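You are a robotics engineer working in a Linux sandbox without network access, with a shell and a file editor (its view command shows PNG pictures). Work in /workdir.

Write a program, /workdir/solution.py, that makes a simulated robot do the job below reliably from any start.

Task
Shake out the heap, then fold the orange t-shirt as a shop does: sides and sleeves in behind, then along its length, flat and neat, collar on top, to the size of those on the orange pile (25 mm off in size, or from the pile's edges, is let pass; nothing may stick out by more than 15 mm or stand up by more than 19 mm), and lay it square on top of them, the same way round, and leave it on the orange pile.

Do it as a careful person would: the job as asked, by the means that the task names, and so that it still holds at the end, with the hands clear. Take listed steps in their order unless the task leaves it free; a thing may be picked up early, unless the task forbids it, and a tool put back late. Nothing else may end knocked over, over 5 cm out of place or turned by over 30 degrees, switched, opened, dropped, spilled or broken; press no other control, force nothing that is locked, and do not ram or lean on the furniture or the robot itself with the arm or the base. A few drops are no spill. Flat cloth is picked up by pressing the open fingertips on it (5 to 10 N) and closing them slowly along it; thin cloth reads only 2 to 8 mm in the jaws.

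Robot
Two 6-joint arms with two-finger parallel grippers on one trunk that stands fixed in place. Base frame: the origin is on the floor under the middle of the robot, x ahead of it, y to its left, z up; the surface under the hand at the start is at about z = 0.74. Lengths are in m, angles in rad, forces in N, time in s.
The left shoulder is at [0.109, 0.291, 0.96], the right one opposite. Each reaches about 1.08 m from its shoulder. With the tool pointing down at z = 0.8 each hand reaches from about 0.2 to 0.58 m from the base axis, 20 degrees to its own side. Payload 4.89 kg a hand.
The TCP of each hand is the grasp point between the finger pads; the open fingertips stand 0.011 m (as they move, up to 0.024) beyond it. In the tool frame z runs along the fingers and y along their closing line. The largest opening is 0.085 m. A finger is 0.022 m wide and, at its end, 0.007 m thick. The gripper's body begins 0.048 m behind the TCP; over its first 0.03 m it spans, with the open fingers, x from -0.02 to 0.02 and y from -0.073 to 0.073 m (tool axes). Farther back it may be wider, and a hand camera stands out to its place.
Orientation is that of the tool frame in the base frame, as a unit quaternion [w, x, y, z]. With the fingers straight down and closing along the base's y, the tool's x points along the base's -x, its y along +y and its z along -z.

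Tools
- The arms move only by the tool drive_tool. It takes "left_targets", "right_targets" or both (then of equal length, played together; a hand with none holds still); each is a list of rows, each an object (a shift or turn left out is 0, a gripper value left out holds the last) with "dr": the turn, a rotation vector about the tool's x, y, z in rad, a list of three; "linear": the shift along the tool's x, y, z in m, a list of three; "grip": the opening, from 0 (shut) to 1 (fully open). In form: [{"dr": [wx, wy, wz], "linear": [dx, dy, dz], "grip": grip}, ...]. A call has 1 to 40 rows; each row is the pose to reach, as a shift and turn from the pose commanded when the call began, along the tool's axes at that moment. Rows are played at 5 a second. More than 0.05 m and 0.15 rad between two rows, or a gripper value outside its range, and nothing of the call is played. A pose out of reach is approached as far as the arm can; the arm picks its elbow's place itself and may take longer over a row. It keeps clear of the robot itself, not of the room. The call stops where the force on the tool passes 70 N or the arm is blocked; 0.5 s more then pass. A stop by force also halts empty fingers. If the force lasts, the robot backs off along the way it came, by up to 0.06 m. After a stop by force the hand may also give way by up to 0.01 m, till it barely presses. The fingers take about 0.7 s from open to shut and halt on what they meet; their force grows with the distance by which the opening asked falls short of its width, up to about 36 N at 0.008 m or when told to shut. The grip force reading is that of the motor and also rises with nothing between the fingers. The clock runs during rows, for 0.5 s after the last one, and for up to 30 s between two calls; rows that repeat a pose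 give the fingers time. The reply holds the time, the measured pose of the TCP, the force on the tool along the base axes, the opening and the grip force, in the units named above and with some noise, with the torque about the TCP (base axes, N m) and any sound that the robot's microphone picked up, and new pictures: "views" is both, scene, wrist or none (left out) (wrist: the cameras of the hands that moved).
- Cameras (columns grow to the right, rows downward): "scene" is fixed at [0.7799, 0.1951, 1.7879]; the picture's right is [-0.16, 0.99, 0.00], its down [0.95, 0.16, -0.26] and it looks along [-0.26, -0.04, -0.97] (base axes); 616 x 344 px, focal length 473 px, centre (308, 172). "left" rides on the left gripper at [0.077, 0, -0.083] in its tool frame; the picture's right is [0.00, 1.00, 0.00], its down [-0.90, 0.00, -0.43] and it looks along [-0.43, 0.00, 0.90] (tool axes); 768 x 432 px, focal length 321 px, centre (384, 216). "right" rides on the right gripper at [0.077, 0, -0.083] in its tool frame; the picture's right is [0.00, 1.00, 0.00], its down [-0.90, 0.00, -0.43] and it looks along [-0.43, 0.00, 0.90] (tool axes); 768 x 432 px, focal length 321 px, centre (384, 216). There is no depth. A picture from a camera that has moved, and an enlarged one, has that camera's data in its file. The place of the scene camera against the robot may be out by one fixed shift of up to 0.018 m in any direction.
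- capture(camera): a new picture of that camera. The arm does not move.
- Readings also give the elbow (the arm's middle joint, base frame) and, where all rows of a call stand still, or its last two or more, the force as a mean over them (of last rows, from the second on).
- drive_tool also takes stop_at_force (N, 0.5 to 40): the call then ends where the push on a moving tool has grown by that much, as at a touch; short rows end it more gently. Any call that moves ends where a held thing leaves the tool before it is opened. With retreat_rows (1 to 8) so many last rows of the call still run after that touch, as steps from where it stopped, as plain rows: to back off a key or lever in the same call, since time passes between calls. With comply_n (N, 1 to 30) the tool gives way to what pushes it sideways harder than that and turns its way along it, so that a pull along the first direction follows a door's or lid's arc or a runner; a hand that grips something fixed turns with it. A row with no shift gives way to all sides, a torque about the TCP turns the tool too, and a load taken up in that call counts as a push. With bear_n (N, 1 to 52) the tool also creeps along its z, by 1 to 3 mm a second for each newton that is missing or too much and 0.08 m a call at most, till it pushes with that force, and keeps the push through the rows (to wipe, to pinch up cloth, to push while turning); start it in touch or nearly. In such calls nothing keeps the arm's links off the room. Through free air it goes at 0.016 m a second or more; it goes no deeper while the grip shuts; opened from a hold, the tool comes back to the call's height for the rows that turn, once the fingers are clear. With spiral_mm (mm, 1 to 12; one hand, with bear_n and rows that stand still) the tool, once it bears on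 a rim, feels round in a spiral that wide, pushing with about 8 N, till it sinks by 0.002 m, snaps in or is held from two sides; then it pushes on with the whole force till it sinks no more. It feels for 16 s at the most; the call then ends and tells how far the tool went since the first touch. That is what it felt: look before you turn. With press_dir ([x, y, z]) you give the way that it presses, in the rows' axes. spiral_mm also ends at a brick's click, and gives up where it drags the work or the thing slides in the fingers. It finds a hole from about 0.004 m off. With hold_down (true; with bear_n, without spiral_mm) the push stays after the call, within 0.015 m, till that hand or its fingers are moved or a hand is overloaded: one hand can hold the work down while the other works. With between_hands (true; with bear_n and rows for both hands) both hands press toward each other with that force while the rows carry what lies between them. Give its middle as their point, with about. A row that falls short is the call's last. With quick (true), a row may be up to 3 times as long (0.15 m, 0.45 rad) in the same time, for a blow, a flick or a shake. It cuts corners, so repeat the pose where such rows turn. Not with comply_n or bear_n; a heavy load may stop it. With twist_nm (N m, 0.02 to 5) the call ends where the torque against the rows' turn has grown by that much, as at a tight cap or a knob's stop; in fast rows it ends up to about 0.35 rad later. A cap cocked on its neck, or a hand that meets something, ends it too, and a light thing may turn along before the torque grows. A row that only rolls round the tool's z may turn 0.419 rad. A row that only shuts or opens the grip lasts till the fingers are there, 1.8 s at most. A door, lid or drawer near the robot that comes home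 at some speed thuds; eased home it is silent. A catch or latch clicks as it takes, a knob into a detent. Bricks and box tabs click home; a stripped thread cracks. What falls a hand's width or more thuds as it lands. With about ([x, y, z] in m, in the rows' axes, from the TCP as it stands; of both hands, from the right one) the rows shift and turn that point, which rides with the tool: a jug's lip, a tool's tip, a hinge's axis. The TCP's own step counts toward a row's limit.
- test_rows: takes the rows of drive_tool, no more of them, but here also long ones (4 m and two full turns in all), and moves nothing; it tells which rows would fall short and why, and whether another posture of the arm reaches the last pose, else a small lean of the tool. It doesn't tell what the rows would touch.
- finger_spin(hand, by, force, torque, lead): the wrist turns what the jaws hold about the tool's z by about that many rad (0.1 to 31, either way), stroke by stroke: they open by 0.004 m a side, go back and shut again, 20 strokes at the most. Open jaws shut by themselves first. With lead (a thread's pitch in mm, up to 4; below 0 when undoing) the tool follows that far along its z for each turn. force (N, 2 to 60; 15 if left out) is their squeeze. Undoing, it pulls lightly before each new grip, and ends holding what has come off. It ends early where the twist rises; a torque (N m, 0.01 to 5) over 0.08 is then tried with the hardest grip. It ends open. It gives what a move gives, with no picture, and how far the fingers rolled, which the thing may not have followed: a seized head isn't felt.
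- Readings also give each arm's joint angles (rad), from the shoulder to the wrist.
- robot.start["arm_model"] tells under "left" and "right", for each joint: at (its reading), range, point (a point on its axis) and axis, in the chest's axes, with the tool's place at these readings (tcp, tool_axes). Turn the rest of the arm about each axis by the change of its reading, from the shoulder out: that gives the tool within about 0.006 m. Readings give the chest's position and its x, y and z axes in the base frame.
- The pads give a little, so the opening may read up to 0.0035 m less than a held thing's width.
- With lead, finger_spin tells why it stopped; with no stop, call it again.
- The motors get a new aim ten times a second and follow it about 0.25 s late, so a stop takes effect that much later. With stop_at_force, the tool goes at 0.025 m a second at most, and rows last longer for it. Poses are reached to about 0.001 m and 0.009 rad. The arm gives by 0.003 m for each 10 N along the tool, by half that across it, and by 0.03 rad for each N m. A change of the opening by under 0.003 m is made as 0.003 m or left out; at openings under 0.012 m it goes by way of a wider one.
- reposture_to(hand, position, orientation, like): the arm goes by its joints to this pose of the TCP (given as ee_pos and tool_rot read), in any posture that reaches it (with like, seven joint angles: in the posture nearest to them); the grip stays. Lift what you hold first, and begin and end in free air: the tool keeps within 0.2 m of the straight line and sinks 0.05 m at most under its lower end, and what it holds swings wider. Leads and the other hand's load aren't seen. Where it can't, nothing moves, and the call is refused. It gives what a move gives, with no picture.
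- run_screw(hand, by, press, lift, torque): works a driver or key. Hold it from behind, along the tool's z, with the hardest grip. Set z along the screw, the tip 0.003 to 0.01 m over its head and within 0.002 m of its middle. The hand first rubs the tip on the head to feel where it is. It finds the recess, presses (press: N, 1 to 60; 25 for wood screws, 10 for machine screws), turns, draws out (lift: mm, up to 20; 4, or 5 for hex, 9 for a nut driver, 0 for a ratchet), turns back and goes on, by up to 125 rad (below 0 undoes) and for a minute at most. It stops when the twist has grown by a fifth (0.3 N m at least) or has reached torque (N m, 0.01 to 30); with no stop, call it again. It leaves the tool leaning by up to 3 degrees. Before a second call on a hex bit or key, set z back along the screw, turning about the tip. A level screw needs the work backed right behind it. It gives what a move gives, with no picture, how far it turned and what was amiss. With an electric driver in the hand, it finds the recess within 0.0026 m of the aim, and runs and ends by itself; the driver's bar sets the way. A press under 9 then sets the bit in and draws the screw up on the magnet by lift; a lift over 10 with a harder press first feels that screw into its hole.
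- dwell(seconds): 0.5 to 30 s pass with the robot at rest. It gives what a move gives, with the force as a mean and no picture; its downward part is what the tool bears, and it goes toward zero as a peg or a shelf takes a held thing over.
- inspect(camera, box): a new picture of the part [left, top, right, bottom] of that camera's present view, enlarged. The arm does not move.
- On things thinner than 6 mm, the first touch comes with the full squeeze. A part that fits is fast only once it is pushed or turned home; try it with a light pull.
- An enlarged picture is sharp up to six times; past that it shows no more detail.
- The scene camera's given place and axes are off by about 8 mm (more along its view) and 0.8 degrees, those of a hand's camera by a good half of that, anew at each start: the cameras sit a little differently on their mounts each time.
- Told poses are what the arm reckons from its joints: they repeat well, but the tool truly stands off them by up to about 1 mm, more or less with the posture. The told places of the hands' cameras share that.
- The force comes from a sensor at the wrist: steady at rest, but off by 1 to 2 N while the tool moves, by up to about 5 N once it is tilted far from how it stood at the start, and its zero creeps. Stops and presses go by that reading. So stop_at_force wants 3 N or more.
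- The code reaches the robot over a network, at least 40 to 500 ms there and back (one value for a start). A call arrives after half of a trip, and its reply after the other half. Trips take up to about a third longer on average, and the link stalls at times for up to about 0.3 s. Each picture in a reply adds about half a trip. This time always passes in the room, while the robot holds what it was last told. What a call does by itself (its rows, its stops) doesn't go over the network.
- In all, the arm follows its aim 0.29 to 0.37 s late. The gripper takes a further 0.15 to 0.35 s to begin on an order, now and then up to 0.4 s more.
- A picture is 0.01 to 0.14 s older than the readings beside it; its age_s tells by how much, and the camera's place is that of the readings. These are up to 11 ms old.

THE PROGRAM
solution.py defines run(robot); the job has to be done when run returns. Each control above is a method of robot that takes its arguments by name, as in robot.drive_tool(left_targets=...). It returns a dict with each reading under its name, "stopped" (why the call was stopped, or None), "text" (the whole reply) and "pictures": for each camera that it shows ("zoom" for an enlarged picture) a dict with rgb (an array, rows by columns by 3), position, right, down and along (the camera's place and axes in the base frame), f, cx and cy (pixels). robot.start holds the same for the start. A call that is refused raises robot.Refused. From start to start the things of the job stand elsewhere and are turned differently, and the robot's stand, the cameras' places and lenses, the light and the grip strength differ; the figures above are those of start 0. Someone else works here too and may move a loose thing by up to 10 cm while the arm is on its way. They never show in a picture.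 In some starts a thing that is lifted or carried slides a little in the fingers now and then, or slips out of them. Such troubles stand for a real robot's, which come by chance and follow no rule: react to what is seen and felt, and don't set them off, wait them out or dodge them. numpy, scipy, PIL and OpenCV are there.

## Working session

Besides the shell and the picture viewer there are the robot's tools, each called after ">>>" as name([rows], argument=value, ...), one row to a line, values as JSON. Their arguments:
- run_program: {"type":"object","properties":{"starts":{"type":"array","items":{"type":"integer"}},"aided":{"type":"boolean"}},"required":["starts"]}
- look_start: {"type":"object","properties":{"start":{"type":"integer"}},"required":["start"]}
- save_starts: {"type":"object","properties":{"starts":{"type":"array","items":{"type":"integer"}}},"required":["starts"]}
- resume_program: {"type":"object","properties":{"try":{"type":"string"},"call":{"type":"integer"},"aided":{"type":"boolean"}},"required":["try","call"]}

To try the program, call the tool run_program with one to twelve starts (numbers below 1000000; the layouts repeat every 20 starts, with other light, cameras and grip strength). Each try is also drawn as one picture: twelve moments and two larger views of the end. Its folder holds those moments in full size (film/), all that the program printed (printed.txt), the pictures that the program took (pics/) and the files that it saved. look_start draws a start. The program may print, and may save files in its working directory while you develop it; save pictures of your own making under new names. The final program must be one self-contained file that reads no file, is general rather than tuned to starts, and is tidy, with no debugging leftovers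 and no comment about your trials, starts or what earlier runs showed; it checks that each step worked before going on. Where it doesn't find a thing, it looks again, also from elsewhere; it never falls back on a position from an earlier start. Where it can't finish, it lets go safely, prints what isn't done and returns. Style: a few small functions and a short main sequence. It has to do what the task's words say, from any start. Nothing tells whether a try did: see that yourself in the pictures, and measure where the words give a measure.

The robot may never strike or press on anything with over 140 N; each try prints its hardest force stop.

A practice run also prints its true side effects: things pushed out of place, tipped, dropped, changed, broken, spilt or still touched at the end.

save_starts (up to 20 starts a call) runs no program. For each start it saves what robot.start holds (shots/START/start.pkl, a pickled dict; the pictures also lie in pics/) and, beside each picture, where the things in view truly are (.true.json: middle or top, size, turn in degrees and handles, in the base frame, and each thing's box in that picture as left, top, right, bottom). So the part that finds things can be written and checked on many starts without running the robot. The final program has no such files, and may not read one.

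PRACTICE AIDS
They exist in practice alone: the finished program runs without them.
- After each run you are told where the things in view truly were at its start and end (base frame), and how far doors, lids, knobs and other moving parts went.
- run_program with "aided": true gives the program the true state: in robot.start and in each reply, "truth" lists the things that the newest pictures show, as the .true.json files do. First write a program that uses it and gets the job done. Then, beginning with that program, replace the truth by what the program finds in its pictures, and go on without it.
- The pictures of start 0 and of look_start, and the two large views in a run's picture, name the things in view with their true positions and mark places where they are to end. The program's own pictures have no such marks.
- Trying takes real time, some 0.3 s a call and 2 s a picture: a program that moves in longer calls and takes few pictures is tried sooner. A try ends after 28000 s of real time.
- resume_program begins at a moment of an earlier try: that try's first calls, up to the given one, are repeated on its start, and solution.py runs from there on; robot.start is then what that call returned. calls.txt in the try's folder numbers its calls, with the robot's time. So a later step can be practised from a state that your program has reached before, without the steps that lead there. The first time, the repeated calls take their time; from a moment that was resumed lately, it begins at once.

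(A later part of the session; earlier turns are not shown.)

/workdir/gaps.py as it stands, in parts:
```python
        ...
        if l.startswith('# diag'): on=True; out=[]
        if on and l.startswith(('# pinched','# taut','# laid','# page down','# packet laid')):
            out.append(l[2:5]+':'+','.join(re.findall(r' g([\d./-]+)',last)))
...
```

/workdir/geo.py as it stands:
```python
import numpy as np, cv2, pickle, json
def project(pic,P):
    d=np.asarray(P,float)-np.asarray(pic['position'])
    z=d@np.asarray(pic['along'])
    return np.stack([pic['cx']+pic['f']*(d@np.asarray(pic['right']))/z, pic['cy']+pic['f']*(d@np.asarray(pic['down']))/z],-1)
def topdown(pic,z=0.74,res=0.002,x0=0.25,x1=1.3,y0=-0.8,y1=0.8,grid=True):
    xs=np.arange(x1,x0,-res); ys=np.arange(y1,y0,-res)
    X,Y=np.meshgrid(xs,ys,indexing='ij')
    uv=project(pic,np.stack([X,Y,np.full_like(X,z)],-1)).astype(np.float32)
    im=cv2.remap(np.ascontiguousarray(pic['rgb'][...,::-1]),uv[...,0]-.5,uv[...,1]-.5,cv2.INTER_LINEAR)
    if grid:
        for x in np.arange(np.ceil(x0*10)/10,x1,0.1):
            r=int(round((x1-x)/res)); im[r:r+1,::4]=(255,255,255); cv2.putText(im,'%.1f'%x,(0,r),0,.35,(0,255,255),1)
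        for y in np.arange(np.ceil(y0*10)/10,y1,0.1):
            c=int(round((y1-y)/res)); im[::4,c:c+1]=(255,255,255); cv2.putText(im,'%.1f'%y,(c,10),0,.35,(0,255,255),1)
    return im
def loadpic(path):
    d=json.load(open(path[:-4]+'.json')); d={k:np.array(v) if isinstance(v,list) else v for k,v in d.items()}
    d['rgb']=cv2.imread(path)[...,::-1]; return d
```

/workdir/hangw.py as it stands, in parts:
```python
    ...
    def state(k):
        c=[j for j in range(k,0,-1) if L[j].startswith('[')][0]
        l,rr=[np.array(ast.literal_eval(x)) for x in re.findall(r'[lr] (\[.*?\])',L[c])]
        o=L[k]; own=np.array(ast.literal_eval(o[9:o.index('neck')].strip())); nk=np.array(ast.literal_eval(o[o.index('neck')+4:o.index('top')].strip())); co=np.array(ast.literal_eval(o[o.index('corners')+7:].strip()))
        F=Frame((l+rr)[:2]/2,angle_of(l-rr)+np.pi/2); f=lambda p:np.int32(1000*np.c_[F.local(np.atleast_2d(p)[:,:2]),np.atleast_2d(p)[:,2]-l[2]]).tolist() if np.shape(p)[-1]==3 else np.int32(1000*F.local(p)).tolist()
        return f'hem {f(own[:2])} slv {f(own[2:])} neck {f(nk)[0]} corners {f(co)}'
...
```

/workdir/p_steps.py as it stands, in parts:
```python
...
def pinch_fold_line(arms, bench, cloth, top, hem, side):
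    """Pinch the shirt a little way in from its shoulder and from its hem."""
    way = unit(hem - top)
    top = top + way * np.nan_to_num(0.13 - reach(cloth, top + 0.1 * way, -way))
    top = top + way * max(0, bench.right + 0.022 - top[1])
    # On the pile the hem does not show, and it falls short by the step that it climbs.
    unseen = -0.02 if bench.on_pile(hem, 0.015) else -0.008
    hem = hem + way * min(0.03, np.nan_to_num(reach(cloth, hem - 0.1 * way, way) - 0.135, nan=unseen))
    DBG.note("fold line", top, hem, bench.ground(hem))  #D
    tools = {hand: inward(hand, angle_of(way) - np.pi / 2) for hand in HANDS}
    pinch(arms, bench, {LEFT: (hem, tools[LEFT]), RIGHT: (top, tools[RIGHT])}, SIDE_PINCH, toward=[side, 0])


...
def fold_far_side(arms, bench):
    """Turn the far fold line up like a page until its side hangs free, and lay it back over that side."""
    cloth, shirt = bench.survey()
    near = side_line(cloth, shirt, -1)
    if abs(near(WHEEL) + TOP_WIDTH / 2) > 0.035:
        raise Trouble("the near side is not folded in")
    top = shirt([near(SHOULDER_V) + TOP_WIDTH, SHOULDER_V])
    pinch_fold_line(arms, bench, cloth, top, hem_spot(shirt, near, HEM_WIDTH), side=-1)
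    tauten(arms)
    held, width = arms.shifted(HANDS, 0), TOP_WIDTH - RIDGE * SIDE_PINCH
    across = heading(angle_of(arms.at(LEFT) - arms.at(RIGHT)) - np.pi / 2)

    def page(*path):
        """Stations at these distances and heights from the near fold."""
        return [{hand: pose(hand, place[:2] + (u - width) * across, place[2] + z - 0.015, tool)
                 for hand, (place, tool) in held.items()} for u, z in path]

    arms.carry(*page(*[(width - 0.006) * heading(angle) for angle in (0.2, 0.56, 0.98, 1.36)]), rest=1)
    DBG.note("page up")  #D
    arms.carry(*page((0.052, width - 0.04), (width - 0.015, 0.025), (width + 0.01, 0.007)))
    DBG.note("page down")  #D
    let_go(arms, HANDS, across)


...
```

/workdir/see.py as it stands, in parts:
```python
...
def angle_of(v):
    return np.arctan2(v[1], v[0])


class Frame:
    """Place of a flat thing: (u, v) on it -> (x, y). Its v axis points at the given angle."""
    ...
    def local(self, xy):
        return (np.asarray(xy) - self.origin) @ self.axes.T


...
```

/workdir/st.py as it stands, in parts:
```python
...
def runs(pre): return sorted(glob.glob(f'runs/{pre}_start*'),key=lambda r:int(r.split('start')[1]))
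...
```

>>> run_program(starts=[407,411,415,416,417,427,431,435,436,437,447,455], aided=true)

```text
start 407: the program ran to its end; ended at 234 s after 87 calls; force stops 0; side effects: none; picture: runs/018_start407/film.png
truly, at the start (base frame, m): orange pile top [0.584, 0.347, 0.79], turned -84.0 degrees; orange t-shirt middle [0.616, -0.133, 0.784], its own corners (two of the hem, then the upper outer ends) [[0.71, -0.125, 0.743], [0.606, -0.151, 0.742], [0.697, -0.007, 0.752], [0.685, -0.192, 0.741]], the middle of its top edge [0.507, -0.101, 0.744], 12% lying open; folded orange t-shirt middle [0.578, 0.342, 0.775], turned -83.0 degrees; folded orange t-shirt middle [0.592, 0.355, 0.755], turned -85.0 degrees; shirt board middle [0.584, 0.347, 0.743], turned -84.0 degrees
truly, at the end (base frame, m): orange pile top [0.583, 0.347, 0.79], turned -84.0 degrees; orange t-shirt middle [0.568, 0.346, 0.802], its own corners (two of the hem, then the upper outer ends) [[0.681, 0.407, 0.794], [0.66, 0.302, 0.789], [0.686, 0.384, 0.808], [0.659, 0.308, 0.813]], the middle of its top edge [0.753, 0.376, 0.787], 28% lying open
The shirt lies folded on the orange pile.

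start 411: the program ran to its end; ended at 250 s after 89 calls; force stops 0; side effects: none; picture: runs/018_start411/film.png
truly, at the start (base frame, m): orange pile top [0.558, 0.331, 0.79], turned -89.0 degrees; orange t-shirt middle [0.616, -0.133, 0.784], its own corners (two of the hem, then the upper outer ends) [[0.71, -0.125, 0.743], [0.606, -0.151, 0.742], [0.697, -0.007, 0.752], [0.685, -0.192, 0.741]], the middle of its top edge [0.507, -0.101, 0.744], 12% lying open; folded orange t-shirt middle [0.551, 0.327, 0.775], turned -87.0 degrees; folded orange t-shirt middle [0.567, 0.334, 0.755], turned -90.0 degrees; shirt board middle [0.558, 0.331, 0.743], turned -89.0 degrees; polishing cloth middle [0.715, 0.607, 0.759], its own corners [[0.86, 0.567, 0.741], [0.738, 0.556, 0.741], [0.621, 0.708, 0.758], [0.714, 0.569, 0.782]], 23% lying open
truly, at the end (base frame, m): orange pile top [0.558, 0.331, 0.79], turned -89.0 degrees; orange t-shirt middle [0.539, 0.33, 0.802], its own corners (two of the hem, then the upper outer ends) [[0.616, 0.346, 0.792], [0.643, 0.321, 0.798], [0.631, 0.353, 0.799], [0.659, 0.298, 0.799]], the middle of its top edge [0.733, 0.332, 0.787], 28% lying open
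Trouble: the shirt sticks out over the pile's edge
Not done: the shirt does not lie neatly folded on the orange pile.

start 415: the program ran to its end; ended at 229 s after 88 calls; force stops 0; side effects: none; picture: runs/018_start415/film.png
truly, at the start (base frame, m): orange pile top [0.577, 0.22, 0.79], turned -95.0 degrees; orange t-shirt middle [0.616, -0.133, 0.784], its own corners (two of the hem, then the upper outer ends) [[0.71, -0.125, 0.743], [0.606, -0.151, 0.742], [0.697, -0.007, 0.752], [0.685, -0.192, 0.741]], the middle of its top edge [0.507, -0.101, 0.744], 12% lying open; folded orange t-shirt middle [0.57, 0.217, 0.775], turned -94.0 degrees; folded orange t-shirt middle [0.587, 0.215, 0.755], turned -96.0 degrees; shirt board middle [0.577, 0.22, 0.743], turned -95.0 degrees; polishing cloth middle [0.715, 0.607, 0.759], its own corners [[0.86, 0.567, 0.741], [0.738, 0.556, 0.741], [0.621, 0.708, 0.758], [0.714, 0.569, 0.782]], 23% lying open
truly, at the end (base frame, m): orange pile top [0.577, 0.22, 0.79], turned -95.0 degrees; orange t-shirt middle [0.556, 0.226, 0.8], its own corners (two of the hem, then the upper outer ends) [[0.694, 0.28, 0.789], [0.686, 0.195, 0.794], [0.649, 0.237, 0.792], [0.635, 0.18, 0.81]], the middle of its top edge [0.737, 0.21, 0.787], 28% lying open
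The shirt lies folded on the orange pile.

start 416: the program ran to its end; ended at 240 s after 88 calls; force stops 0; side effects: none; picture: runs/018_start416/film.png
truly, at the start (base frame, m): orange pile top [0.572, 0.356, 0.79], turned -94.0 degrees; orange t-shirt middle [0.616, -0.133, 0.784], its own corners (two of the hem, then the upper outer ends) [[0.71, -0.125, 0.743], [0.606, -0.151, 0.742], [0.697, -0.007, 0.752], [0.685, -0.192, 0.741]], the middle of its top edge [0.507, -0.101, 0.744], 12% lying open; folded orange t-shirt middle [0.565, 0.352, 0.775], turned -93.0 degrees; folded orange t-shirt middle [0.582, 0.351, 0.755], turned -96.0 degrees; shirt board middle [0.572, 0.356, 0.743], turned -94.0 degrees; polishing cloth middle [0.715, 0.607, 0.759], its own corners [[0.86, 0.567, 0.741], [0.738, 0.556, 0.741], [0.621, 0.708, 0.758], [0.714, 0.569, 0.782]], 23% lying open
truly, at the end (base frame, m): orange pile top [0.572, 0.356, 0.79], turned -94.0 degrees; orange t-shirt middle [0.546, 0.358, 0.801], its own corners (two of the hem, then the upper outer ends) [[0.657, 0.412, 0.792], [0.643, 0.311, 0.787], [0.647, 0.368, 0.787], [0.648, 0.341, 0.803]], the middle of its top edge [0.742, 0.352, 0.787], 28% lying open
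The shirt lies folded on the orange pile.

start 417: the program ran to its end; ended at 212 s after 91 calls; force stops 0; side effects: none; picture: runs/018_start417/film.png
truly, at the start (base frame, m): orange pile top [0.567, 0.266, 0.79], turned -90.0 degrees; orange t-shirt middle [0.616, -0.133, 0.784], its own corners (two of the hem, then the upper outer ends) [[0.71, -0.125, 0.743], [0.606, -0.151, 0.742], [0.697, -0.007, 0.752], [0.685, -0.192, 0.741]], the middle of its top edge [0.507, -0.101, 0.744], 12% lying open; folded orange t-shirt middle [0.561, 0.262, 0.775], turned -89.0 degrees; folded orange t-shirt middle [0.578, 0.267, 0.755], turned -92.0 degrees; shirt board middle [0.567, 0.266, 0.743], turned -90.0 degrees
truly, at the end (base frame, m): orange pile top [0.567, 0.266, 0.79], turned -90.0 degrees; orange t-shirt middle [0.547, 0.275, 0.8], its own corners (two of the hem, then the upper outer ends) [[0.643, 0.329, 0.789], [0.646, 0.258, 0.787], [0.624, 0.279, 0.802], [0.659, 0.253, 0.798]], the middle of its top edge [0.736, 0.275, 0.787], 28% lying open
The shirt lies folded on the orange pile.

start 427: the program ran to its end; ended at 249 s after 89 calls; force stops 0; side effects: none; picture: runs/018_start427/film.png
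truly, at the start (base frame, m): orange pile top [0.584, 0.347, 0.79], turned -84.0 degrees; orange t-shirt middle [0.616, -0.133, 0.784], its own corners (two of the hem, then the upper outer ends) [[0.71, -0.125, 0.743], [0.606, -0.151, 0.742], [0.697, -0.007, 0.752], [0.685, -0.192, 0.741]], the middle of its top edge [0.507, -0.101, 0.744], 12% lying open; folded orange t-shirt middle [0.578, 0.342, 0.775], turned -83.0 degrees; folded orange t-shirt middle [0.592, 0.355, 0.755], turned -85.0 degrees; shirt board middle [0.584, 0.347, 0.743], turned -84.0 degrees
truly, at the end (base frame, m): orange pile top [0.584, 0.347, 0.79], turned -84.0 degrees; orange t-shirt middle [0.562, 0.349, 0.8], its own corners (two of the hem, then the upper outer ends) [[0.659, 0.388, 0.791], [0.683, 0.334, 0.787], [0.649, 0.367, 0.8], [0.662, 0.376, 0.803]], the middle of its top edge [0.743, 0.401, 0.787], 27% lying open
The shirt lies folded on the orange pile.

start 431: the program ran to its end; ended at 209 s after 87 calls; force stops 0; side effects: none; picture: runs/018_start431/film.png
truly, at the start (base frame, m): orange pile top [0.558, 0.331, 0.79], turned -89.0 degrees; orange t-shirt middle [0.616, -0.133, 0.784], its own corners (two of the hem, then the upper outer ends) [[0.71, -0.125, 0.743], [0.606, -0.151, 0.742], [0.697, -0.007, 0.752], [0.685, -0.192, 0.741]], the middle of its top edge [0.507, -0.101, 0.744], 12% lying open; polishing cloth middle [0.715, 0.607, 0.759], its own corners [[0.86, 0.567, 0.741], [0.738, 0.556, 0.741], [0.621, 0.708, 0.758], [0.714, 0.569, 0.782]], 23% lying open; folded orange t-shirt middle [0.551, 0.327, 0.775], turned -87.0 degrees; folded orange t-shirt middle [0.567, 0.334, 0.755], turned -90.0 degrees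; shirt board middle [0.558, 0.331, 0.743], turned -89.0 degrees
truly, at the end (base frame, m): orange pile top [0.558, 0.331, 0.79], turned -89.0 degrees; orange t-shirt middle [0.535, 0.329, 0.803], its own corners (two of the hem, then the upper outer ends) [[0.639, 0.358, 0.792], [0.644, 0.305, 0.788], [0.609, 0.349, 0.804], [0.636, 0.313, 0.794]], the middle of its top edge [0.716, 0.306, 0.801], 24% lying open
The shirt lies folded on the orange pile.

start 435: the program ran to its end; ended at 218 s after 88 calls; force stops 0; side effects: none; picture: runs/018_start435/film.png
truly, at the start (base frame, m): orange pile top [0.577, 0.22, 0.79], turned -95.0 degrees; orange t-shirt middle [0.616, -0.133, 0.784], its own corners (two of the hem, then the upper outer ends) [[0.71, -0.125, 0.743], [0.606, -0.151, 0.742], [0.697, -0.007, 0.752], [0.685, -0.192, 0.741]], the middle of its top edge [0.507, -0.101, 0.744], 12% lying open; folded orange t-shirt middle [0.57, 0.217, 0.775], turned -94.0 degrees; folded orange t-shirt middle [0.587, 0.215, 0.755], turned -96.0 degrees; shirt board middle [0.577, 0.22, 0.743], turned -95.0 degrees; polishing cloth middle [0.715, 0.607, 0.759], its own corners [[0.86, 0.567, 0.741], [0.738, 0.556, 0.741], [0.621, 0.708, 0.758], [0.714, 0.569, 0.782]], 23% lying open
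truly, at the end (base frame, m): orange pile top [0.577, 0.22, 0.79], turned -95.0 degrees; orange t-shirt middle [0.561, 0.227, 0.799], its own corners (two of the hem, then the upper outer ends) [[0.695, 0.313, 0.796], [0.677, 0.194, 0.796], [0.651, 0.245, 0.79], [0.654, 0.209, 0.803]], the middle of its top edge [0.75, 0.203, 0.787], 30% lying open
The shirt lies folded on the orange pile.

start 436: the program ran to its end; ended at 249 s after 89 calls; force stops 0; side effects: none; picture: runs/018_start436/film.png
truly, at the start (base frame, m): orange pile top [0.572, 0.356, 0.79], turned -94.0 degrees; orange t-shirt middle [0.616, -0.133, 0.784], its own corners (two of the hem, then the upper outer ends) [[0.71, -0.125, 0.743], [0.606, -0.151, 0.742], [0.697, -0.007, 0.752], [0.685, -0.192, 0.741]], the middle of its top edge [0.507, -0.101, 0.744], 12% lying open; folded orange t-shirt middle [0.565, 0.352, 0.775], turned -93.0 degrees; folded orange t-shirt middle [0.582, 0.351, 0.755], turned -96.0 degrees; shirt board middle [0.572, 0.356, 0.743], turned -94.0 degrees; polishing cloth middle [0.715, 0.607, 0.759], its own corners [[0.86, 0.567, 0.741], [0.738, 0.556, 0.741], [0.621, 0.708, 0.758], [0.714, 0.569, 0.782]], 23% lying open
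truly, at the end (base frame, m): orange pile top [0.572, 0.356, 0.79], turned -94.0 degrees; orange t-shirt middle [0.55, 0.351, 0.803], its own corners (two of the hem, then the upper outer ends) [[0.646, 0.377, 0.799], [0.628, 0.336, 0.788], [0.63, 0.351, 0.786], [0.655, 0.313, 0.817]], the middle of its top edge [0.735, 0.316, 0.787], 27% lying open
The shirt lies folded on the orange pile.

start 437: the program ran to its end; ended at 247 s after 90 calls; force stops 0; side effects: none; picture: runs/018_start437/film.png
truly, at the start (base frame, m): orange pile top [0.567, 0.266, 0.79], turned -90.0 degrees; orange t-shirt middle [0.616, -0.133, 0.784], its own corners (two of the hem, then the upper outer ends) [[0.71, -0.125, 0.743], [0.606, -0.151, 0.742], [0.697, -0.007, 0.752], [0.685, -0.192, 0.741]], the middle of its top edge [0.507, -0.101, 0.744], 12% lying open; folded orange t-shirt middle [0.561, 0.262, 0.775], turned -89.0 degrees; folded orange t-shirt middle [0.578, 0.267, 0.755], turned -92.0 degrees; shirt board middle [0.567, 0.266, 0.743], turned -90.0 degrees; polishing cloth middle [0.715, 0.607, 0.759], its own corners [[0.86, 0.567, 0.741], [0.738, 0.556, 0.741], [0.621, 0.708, 0.758], [0.714, 0.569, 0.782]], 23% lying open
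truly, at the end (base frame, m): orange pile top [0.567, 0.266, 0.79], turned -90.0 degrees; orange t-shirt middle [0.548, 0.268, 0.8], its own corners (two of the hem, then the upper outer ends) [[0.67, 0.366, 0.807], [0.654, 0.22, 0.787], [0.663, 0.264, 0.79], [0.653, 0.316, 0.804]], the middle of its top edge [0.737, 0.266, 0.787], 29% lying open
The shirt lies folded on the orange pile.

start 447: the program ran to its end; ended at 231 s after 89 calls; force stops 0; side effects: none; picture: runs/018_start447/film.png
truly, at the start (base frame, m): orange pile top [0.584, 0.347, 0.79], turned -84.0 degrees; orange t-shirt middle [0.616, -0.133, 0.784], its own corners (two of the hem, then the upper outer ends) [[0.71, -0.125, 0.743], [0.606, -0.151, 0.742], [0.697, -0.007, 0.752], [0.685, -0.192, 0.741]], the middle of its top edge [0.507, -0.101, 0.744], 12% lying open; folded orange t-shirt middle [0.578, 0.342, 0.775], turned -83.0 degrees; folded orange t-shirt middle [0.592, 0.355, 0.755], turned -85.0 degrees; shirt board middle [0.584, 0.347, 0.743], turned -84.0 degrees
truly, at the end (base frame, m): orange pile top [0.584, 0.347, 0.79], turned -84.0 degrees; orange t-shirt middle [0.563, 0.35, 0.804], its own corners (two of the hem, then the upper outer ends) [[0.673, 0.385, 0.798], [0.666, 0.356, 0.805], [0.646, 0.346, 0.809], [0.678, 0.402, 0.808]], the middle of its top edge [0.753, 0.333, 0.8], 26% lying open
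The shirt lies folded on the orange pile.

start 455: the program ran to its end; ended at 224 s after 91 calls; force stops 0; side effects: none; picture: runs/018_start455/film.png
truly, at the start (base frame, m): orange pile top [0.577, 0.22, 0.79], turned -95.0 degrees; orange t-shirt middle [0.616, -0.132, 0.784], its own corners (two of the hem, then the upper outer ends) [[0.71, -0.124, 0.743], [0.606, -0.151, 0.742], [0.697, -0.007, 0.752], [0.685, -0.192, 0.741]], the middle of its top edge [0.507, -0.101, 0.744], 12% lying open; folded orange t-shirt middle [0.57, 0.217, 0.775], turned -94.0 degrees; folded orange t-shirt middle [0.586, 0.215, 0.755], turned -96.0 degrees; shirt board middle [0.577, 0.22, 0.743], turned -95.0 degrees
truly, at the end (base frame, m): orange pile top [0.577, 0.22, 0.79], turned -95.0 degrees; orange t-shirt middle [0.562, 0.224, 0.8], its own corners (two of the hem, then the upper outer ends) [[0.692, 0.28, 0.788], [0.667, 0.195, 0.79], [0.659, 0.21, 0.795], [0.657, 0.18, 0.806]], the middle of its top edge [0.743, 0.191, 0.791], 27% lying open
The shirt lies folded on the orange pile.
```

```bash
cd /workdir; for r in runs/018_*/; do echo $r $(grep '^# span' $r/log.txt) $(grep '^# check' $r/log.txt) $(grep '^# pinched' $r/log.txt | tail -1) $(grep '^# strip \[' $r/log.txt | head -1 | cut -c1-30); done; python edges.py 018; python hem.py 018; python fin2.py 018 407,411,415,416,417,427 3
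```

```text
runs/018_start407/ # span 0.09 # check [ 2.194 -10.134] 0.254 [16 18 18 19] 0.825 # pinched {'left': 8.7, 'right': 8.3} # strip [0.258 0.259 0.26 ] [
runs/018_start411/ # span 0.09 # check [ -1.668 -11.537] 3.956 [23 26 27 29] 0.82 # pinched {'left': 7.4, 'right': 7.8} # strip [0.261 0.249 0.239] [
runs/018_start415/ # span 0.09 # check [-4.075 -5.634] -0.363 [10 10 10 11] 0.826 # pinched {'left': 7.5, 'right': 6.6} # strip [0.266 0.254 0.244] [
runs/018_start416/ # span 0.12 # check [-6.398 0.926] -3.348 [15 16 17 17] 0.83 # pinched {'left': 9.0, 'right': 8.3} # strip [0.279 0.263 0.25 ] [
runs/018_start417/ # span 0.12 # check [ 5.752 -17.93 ] -0.445 [12 12 14 15] 0.821 # pinched {'left': 7.7, 'right': 8.3} # strip [0.26 0.255 0.252] [
runs/018_start427/ # span 0.09 # check [ 4.153 -2.875] -2.623 [15 20 22 24] 0.829 # pinched {'left': 8.4, 'right': 7.9} # strip [0.266 0.261 0.256] [
runs/018_start431/ # span 0.09 # check [-5.489 -7.831] 6.175 [10 13 15 20] 0.834 # pinched {'left': 7.0, 'right': 7.7} # strip [0.263 0.257 0.252] [
runs/018_start435/ # span 0.12 # check [ -6.933 -17.55 ] -3.663 [16 20 23 23] 0.822 # pinched {'left': 7.3, 'right': 6.7} # strip [0.278 0.264 0.252] [
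runs/018_start436/ # span 0.09 # check [-9.68 -8.896] 4.777 [ 9 11 14 18] 0.829 # pinched {'left': 7.8, 'right': 8.2} # strip [0.278 0.254 0.234] [
runs/018_start437/ # span 0.12 # check [-9.638 -9.493] -2.033 [11 11 11 12] 0.828 # pinched {'left': 7.8, 'right': 9.1} # strip [0.256 0.27 0.282] [
runs/018_start447/ # span 0.09 # check [-23.805 -10.012] 3.703 [ 8 11 13 17] 0.833 # pinched {'left': 7.9, 'right': 7.9} # strip [0.278 0.266 0.255] [
runs/018_start455/ # span 0.09 # check [ -1.918 -13.631] 1.177 [15 16 16 17] 0.831 # pinched {'left': 6.6, 'right': 6.4} # strip [0.267 0.259 0.251] [
018 407 near [141, 142, 141, 141, 140, 139] far [137, 138, 137, 138, 141, 137] collar [179, 169, 177] fold [181, 194, 179]
018 411 near [143, 143, 141, 142, 141, 141] far [139, 139, 140, 140, 144, 145] collar [183, 176, 184] fold [193, 0, 0]
018 415 near [141, 142, 141, 141, 140, 141] far [140, 141, 138, 138, 140, 139] collar [176, 157, 176] fold [188, 195, 188]
018 416 near [141, 141, 140, 140, 140, 139] far [134, 136, 137, 137, 140, 137] collar [170, 167, 161] fold [188, 198, 195]
018 417 near [138, 139, 139, 139, 138, 139] far [150, 147, 143, 136, 138, 130] collar [175, 162, 176] fold [181, 185, 185]
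018 427 near [139, 140, 140, 139, 138, 138] far [133, 134, 135, 135, 138, 131] collar [170, 170, 164] fold [180, 191, 185]
018 431 near [141, 142, 141, 142, 140, 140] far [136, 137, 138, 138, 141, 139] collar [156, 166, 170] fold [184, 0, 0]
018 435 near [140, 140, 139, 139, 139, 139] far [153, 150, 148, 140, 138, 134] collar [185, 169, 182] fold [176, 183, 189]
018 436 near [139, 141, 140, 140, 139, 139] far [134, 135, 136, 136, 139, 134] collar [173, 164, 169] fold [181, 192, 178]
018 437 near [152, 151, 145, 139, 138, 139] far [135, 138, 138, 136, 138, 136] collar [180, 164, 174] fold [187, 191, 183]
018 447 near [139, 140, 140, 139, 138, 138] far [133, 135, 135, 135, 137, 0] collar [160, 160, 159] fold [178, 190, 174]
018 455 near [141, 142, 141, 141, 140, 140] far [143, 139, 138, 138, 141, 139] collar [169, 164, 173] fold [179, 191, 185]
[[141. 142. 141. 140. 139. 139.]
 [139. 139. 139. 137. 140. 136.]] [[3. 3. 1. 1. 1. 1.]
 [6. 5. 4. 2. 2. 4.]]
407 | strip  hem u [47, -47] slv [77, -46] c [-107, 124]| packet hem u [239, 227] slv [281, 305] v [871, 802, 849, 821]| final hem u [49, -52] slv [26, -46] c [-132, 133]
411 | strip  hem u [8, -7] slv [89, -53] c [-113, 134]| packet hem u [206, 260] slv [223, 268] v [815, 808, 837, 786]| final hem u [13, -11] slv [20, -34] c [-125, 135]
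415 | strip  hem u [65, 1] slv [79, -56] c [-130, 122]| packet hem u [278, 246] slv [272, 297] v [725, 706, 711, 661]| final hem u [69, -15] slv [23, -34] c [-126, 140]
416 | strip  hem u [33, -35] slv [68, -44] c [-120, 133]| packet hem u [172, 148] slv [206, 240] v [880, 835, 852, 814]| final hem u [61, -39] slv [17, -9] c [-120, 128]
417 | strip  hem u [56, -31] slv [70, -54] c [-120, 110]| packet hem u [196, 208] slv [185, 250] v [839, 819, 814, 761]| final hem u [63, -8] slv [13, -13] c [-108, 152]
427 | strip  hem u [15, -44] slv [89, -58] c [-120, 126]| packet hem u [181, 223] slv [193, 231] v [843, 847, 816, 853]| final hem u [32, -23] slv [12, 20] c [-94, 135]
431 | strip  hem u [7, -32] slv [82, -71] c [-124, 134]| packet hem u [181, 206] slv [202, 227] v [822, 807, 822, 809]| final hem u [25, -27] slv [17, -19] c [-83, 105]
435 | strip  hem u [59, -34] slv [77, -40] c [-140, 142]| packet hem u [250, 243] slv [242, 291] v [773, 692, 715, 667]| final hem u [102, -17] slv [31, -4] c [-133, 149]
436 | strip  hem u [35, -5] slv [74, -56] c [-116, 136]| packet hem u [180, 152] slv [172, 265] v [828, 803, 805, 839]| final hem u [26, -16] slv [0, -37] c [-120, 125]
437 | strip  hem u [88, -35] slv [89, -57] c [-118, 113]| packet hem u [196, 200] slv [247, 236] v [899, 800, 821, 845]| final hem u [99, -46] slv [-1, 49] c [-150, 122]
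447 | strip  hem u [28, -16] slv [86, -31] c [-137, 126]| packet hem u [269, 200] slv [226, 304] v [860, 864, 855, 821]| final hem u [28, 0] slv [-7, 44] c [-96, 124]
455 | strip  hem u [19, -30] slv [68, -46] c [-139, 133]| packet hem u [269, 220] slv [245, 267] v [722, 703, 688, 660]| final hem u [69, -17] slv [-2, -32] c [-105, 144]
407 top 0.826 corners [[120, 173], [-125, 168], [-132, -162], [133, -149]] neck [11, -172] hem [[49, -103, 794], [-52, -71, 789]]
411 top 0.831 corners [[115, 171], [-129, 180], [-125, -161], [135, -157]] neck [-2, -174] hem [[13, -58, 792], [-11, -84, 798]]
415 top 0.826 corners [[-129, 178], [-126, -157], [140, -139], [130, 174]] neck [3, -160] hem [[69, -111, 789], [-15, -110, 794]]
416 top 0.83 corners [[-131, 179], [-120, -157], [128, -135], [126, 180]] neck [7, -169] hem [[61, -80, 792], [-39, -73, 787]]
417 top 0.828 corners [[127, 177], [-128, 173], [-108, -166], [152, -150]] neck [9, -169] hem [[63, -76, 789], [-8, -79, 787]]
427 top 0.834 corners [[127, 183], [-121, 175], [-94, -169], [135, -148]] neck [36, -164] hem [[32, -79, 791], [-23, -98, 787]]
```

View /workdir/v/a.png

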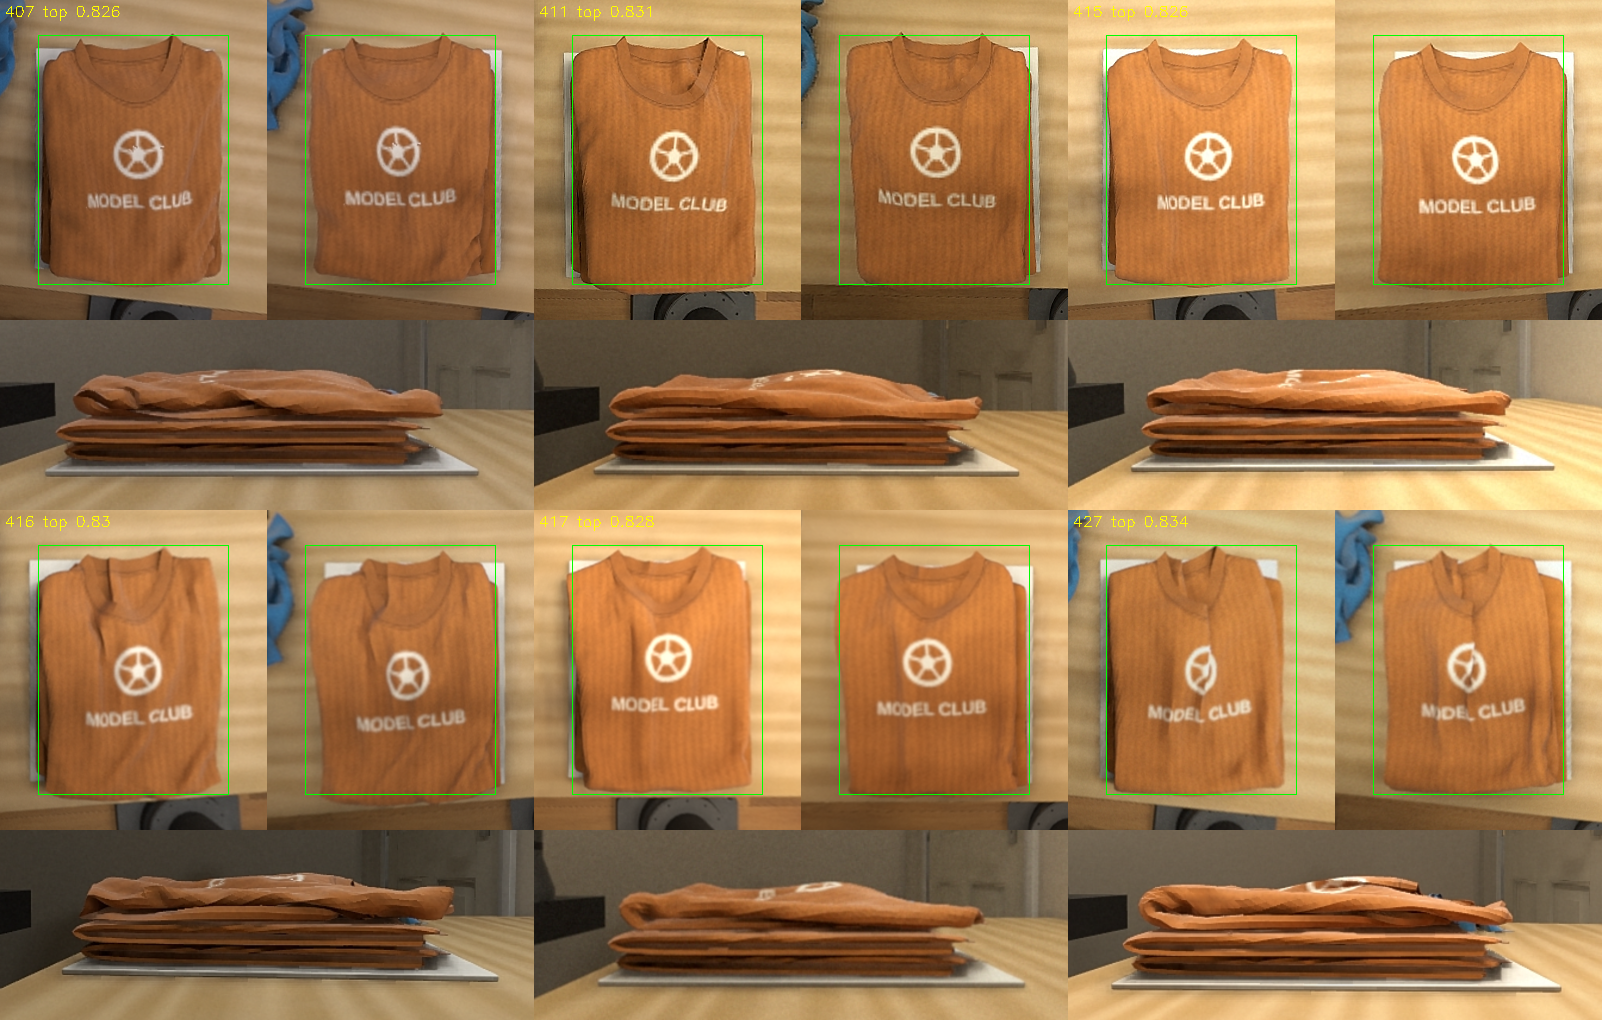

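```bash
cd /workdir; python fin2.py 018 431,435,436,437,447,455 3
```

```text
431 top 0.839 corners [[112, 173], [-135, 169], [-83, -154], [105, -158]] neck [-27, -157] hem [[25, -81, 792], [-27, -85, 788]]
435 top 0.823 corners [[124, 185], [-135, 166], [-133, -173], [149, -142]] neck [-1, -173] hem [[102, -109, 796], [-17, -101, 796]]
436 top 0.836 corners [[-123, 176], [-120, -154], [125, -157], [110, 177]] neck [-28, -165] hem [[26, -72, 799], [-16, -57, 788]]
437 top 0.827 corners [[121, 174], [-124, 181], [-150, -144], [122, -155]] neck [0, -170] hem [[99, -103, 807], [-46, -87, 787]]
447 top 0.839 corners [[126, 170], [-131, 169], [-96, -164], [124, -147]] neck [-31, -167] hem [[28, -93, 798], [0, -83, 805]]
455 top 0.83 corners [[113, 184], [-122, 171], [-105, -168], [144, -138]] neck [-14, -167] hem [[69, -109, 788], [-17, -91, 790]]
```

View /workdir/v/a.png

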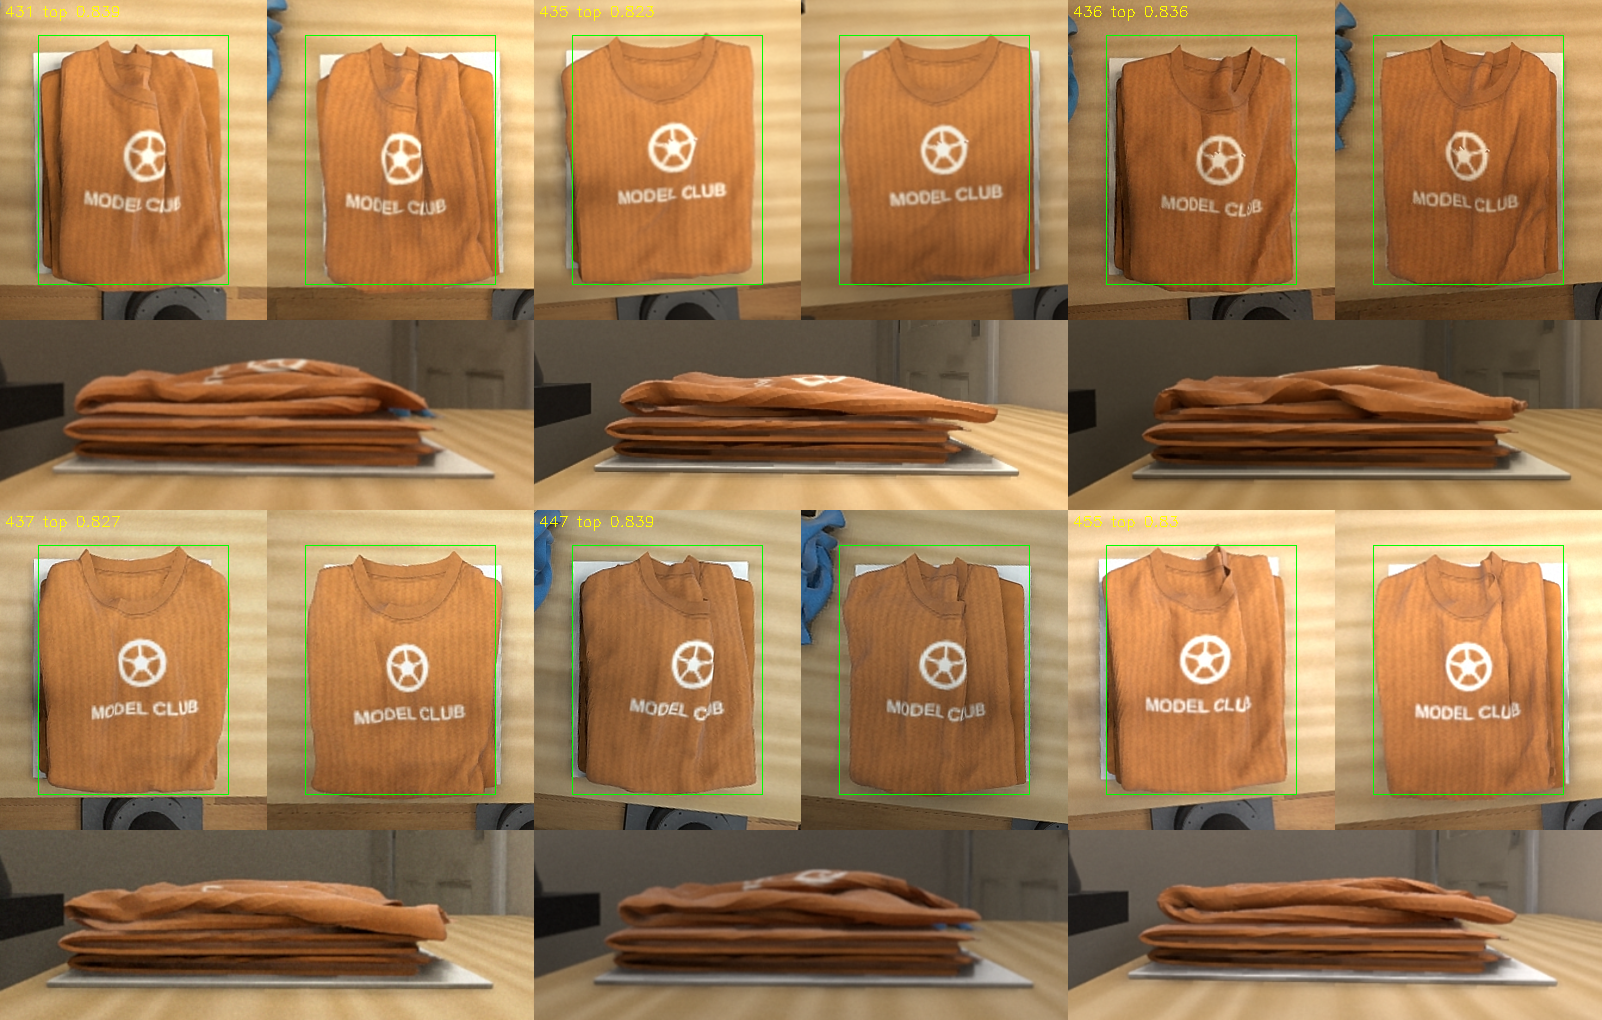

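```bash
cd /workdir; cat > flap.py <<'EOF'
import sys,ast,re
from tags import *
from see import *
for pre in sys.argv[1:]:
  for r in runs(pre):
    s=r.split('start')[1]; L=open(r+'/log.txt').read().split('\n')
    if not any(l.startswith('# page down') for l in L): continue
    def state(i,k):
        o=[j for j in range(i,0,-1) if L[j].startswith('      own')][0]
        c=[j for j in range(o,0,-1) if L[j].startswith('[')][0]
        l,rr=[np.array(ast.literal_eval(x)) for x in re.findall(r'[lr] (\[.*?\])',L[c])]
        t=L[o]; own=np.array(ast.literal_eval(t[9:t.index('neck')].strip()))
        F=Frame(l[:2],angle_of(l-rr)); p=own[k]
        return np.int32(1000*np.r_[F.local(p[:2]),p[2]-l[2]]).tolist()
    idx=lambda tag:[k for k,l in enumerate(L) if l.startswith('# '+tag)]
    fl=idx('fold line'); pn=idx('pinched')
    p1=[k for k in pn if k>fl[0]][0]; p2=[k for k in pn if k>fl[1]][0]
    h=[k for k in idx('hanging') if k>p1][0]; ld=[k for k in idx('laid') if k>p1][0]; ta=[k for k in idx('taut') if k>p1][0]
    print(s,'NEAR pinched',state(p1,1),'hang',state(ta,1),'laid',state(ld,1),'| FAR pinched',state(p2,0),'up',state(idx('page up')[0],0),'down',state(idx('page down')[0],0), L[fl[1]].split()[-1])
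EOF
python flap.py 016 018
```

```text
307 NEAR pinched [-82, 54, -27] hang [-11, 15, -119] laid [74, 13, -67] | FAR pinched [64, 74, -28] up [34, 62, -87] down [-49, 42, 6] 0.74
311 NEAR pinched [-87, 54, -36] hang [-13, 45, -116] laid [68, 40, -56] | FAR pinched [57, 64, -19] up [22, 57, -86] down [-40, 31, 1] 0.74
315 NEAR pinched [-84, 36, -28] hang [-13, 26, -112] laid [79, 23, -29] | FAR pinched [73, 59, -24] up [30, 52, -97] down [-63, 49, -28] 0.785
316 NEAR pinched [-43, 53, -37] hang [3, 45, -93] laid [71, 38, -29] | FAR pinched [48, 71, -29] up [32, 70, -58] down [-28, 49, 8] 0.74
317 NEAR pinched [-77, 29, -33] hang [-3, 13, -104] laid [66, 14, -26] | FAR pinched [47, 68, -34] up [13, 67, -68] down [-36, 64, -30] 0.785
327 NEAR pinched [-75, 61, -36] hang [-15, 51, -106] laid [62, 41, -71] | FAR pinched [87, 50, -21] up [16, 38, -102] down [-74, 38, -20] 0.74
335 NEAR pinched [-82, 38, -24] hang [-25, 21, -115] laid [73, 18, -31] | FAR pinched [63, 66, -30] up [0, 65, -80] down [-53, 61, -30] 0.785
336 NEAR pinched [-42, 35, -37] hang [0, 27, -80] laid [43, 31, -25] | FAR pinched [8, 52, -26] up [21, 42, -33] down [17, 34, -22] 0.74
337 NEAR pinched [-82, 34, -15] hang [-28, 38, -104] laid [63, 35, -31] | FAR pinched [66, 52, -18] up [47, 40, -78] down [-20, 27, -16] 0.74
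347 NEAR pinched [-82, 59, -36] hang [-6, 47, -119] laid [87, 49, -22] | FAR pinched [40, 69, -24] up [18, 62, -63] down [-33, 61, -16] 0.74
355 NEAR pinched [-92, 33, -33] hang [-13, 34, -114] laid [85, 28, -32] | FAR pinched [77, 57, -22] up [24, 51, -101] down [-71, 43, -26] 0.785
407 NEAR pinched [-49, 32, -37] hang [-5, 18, -88] laid [37, 16, -68] | FAR pinched [59, 63, -33] up [14, 63, -80] down [-51, 62, -16] 0.74
411 NEAR pinched [-51, 54, -36] hang [-3, 39, -96] laid [72, 19, -62] | FAR pinched [107, 30, -19] up [24, 19, -124] down [-86, 23, -25] 0.74
415 NEAR pinched [-92, 34, -27] hang [-9, 40, -119] laid [92, 37, -29] | FAR pinched [49, 74, -30] up [18, 67, -69] down [-39, 67, -27] 0.785
416 NEAR pinched [-61, 44, -38] hang [-10, 29, -102] laid [67, 34, -24] | FAR pinched [66, 36, -29] up [15, 30, -92] down [-59, 33, -29] 0.74
417 NEAR pinched [-74, 33, -36] hang [-4, 29, -106] laid [74, 16, -28] | FAR pinched [82, 60, -17] up [42, 52, -84] down [-36, 17, 2] 0.74
427 NEAR pinched [-70, 31, -36] hang [-4, 16, -110] laid [64, 9, -63] | FAR pinched [84, 67, -30] up [25, 53, -110] down [-65, 56, -21] 0.74
431 NEAR pinched [-70, 56, -35] hang [-11, 46, -100] laid [52, 39, -61] | FAR pinched [100, 57, -17] up [20, 41, -133] down [-95, 36, -19] 0.74
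435 NEAR pinched [-94, 52, -31] hang [-10, 50, -121] laid [87, 49, -29] | FAR pinched [44, 73, -24] up [12, 66, -64] down [-40, 63, -28] 0.785
436 NEAR pinched [-74, 47, -36] hang [-12, 30, -114] laid [71, 32, -34] | FAR pinched [96, 53, -25] up [15, 37, -109] down [-72, 36, -29] 0.74
437 NEAR pinched [-66, 44, -36] hang [-7, 31, -106] laid [73, 9, -46] | FAR pinched [41, 35, -18] up [31, 48, -45] down [-25, 18, 5] 0.74
447 NEAR pinched [-68, 51, -35] hang [-5, 44, -96] laid [47, 38, -66] | FAR pinched [95, 50, -35] up [18, 41, -115] down [-83, 42, -22] 0.74
455 NEAR pinched [-86, 51, -25] hang [-23, 45, -112] laid [70, 43, -30] | FAR pinched [77, 68, -29] up [12, 54, -109] down [-83, 46, -30] 0.785
```

```bash
cd /workdir; cat strips.py; python tags.py 018 407,415,435,437,431,427 3 front:1:top:0.0018
```

```text
import sys
from tags import *
# python strips.py RUN starts|all tag index cols
ims=[];lab=[]
for r in runs(sys.argv[1]):
    s=r.split('start')[1]
    if sys.argv[2]!='all' and s not in sys.argv[2].split(','): continue
    T,own=tags(r)
    for spec in sys.argv[4:]:
        t,i=spec.split(':'); L=T.get(t.replace('_',' '),[]); i=int(i)
        if i>=len(L) or i<-len(L): continue
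        ims.append(top(r,L[i],x0=.33,x1=float(os.environ.get('X1',.85)),y0=-.58,y1=.3,res=float(os.environ.get('RES',.0018)),grid=False)); lab.append(s+' '+t+' '+own.get(L[i],'top ?').split('top')[-1].split()[0])
montage(ims,int(sys.argv[3]),'v/a.png',labels=lab)
```

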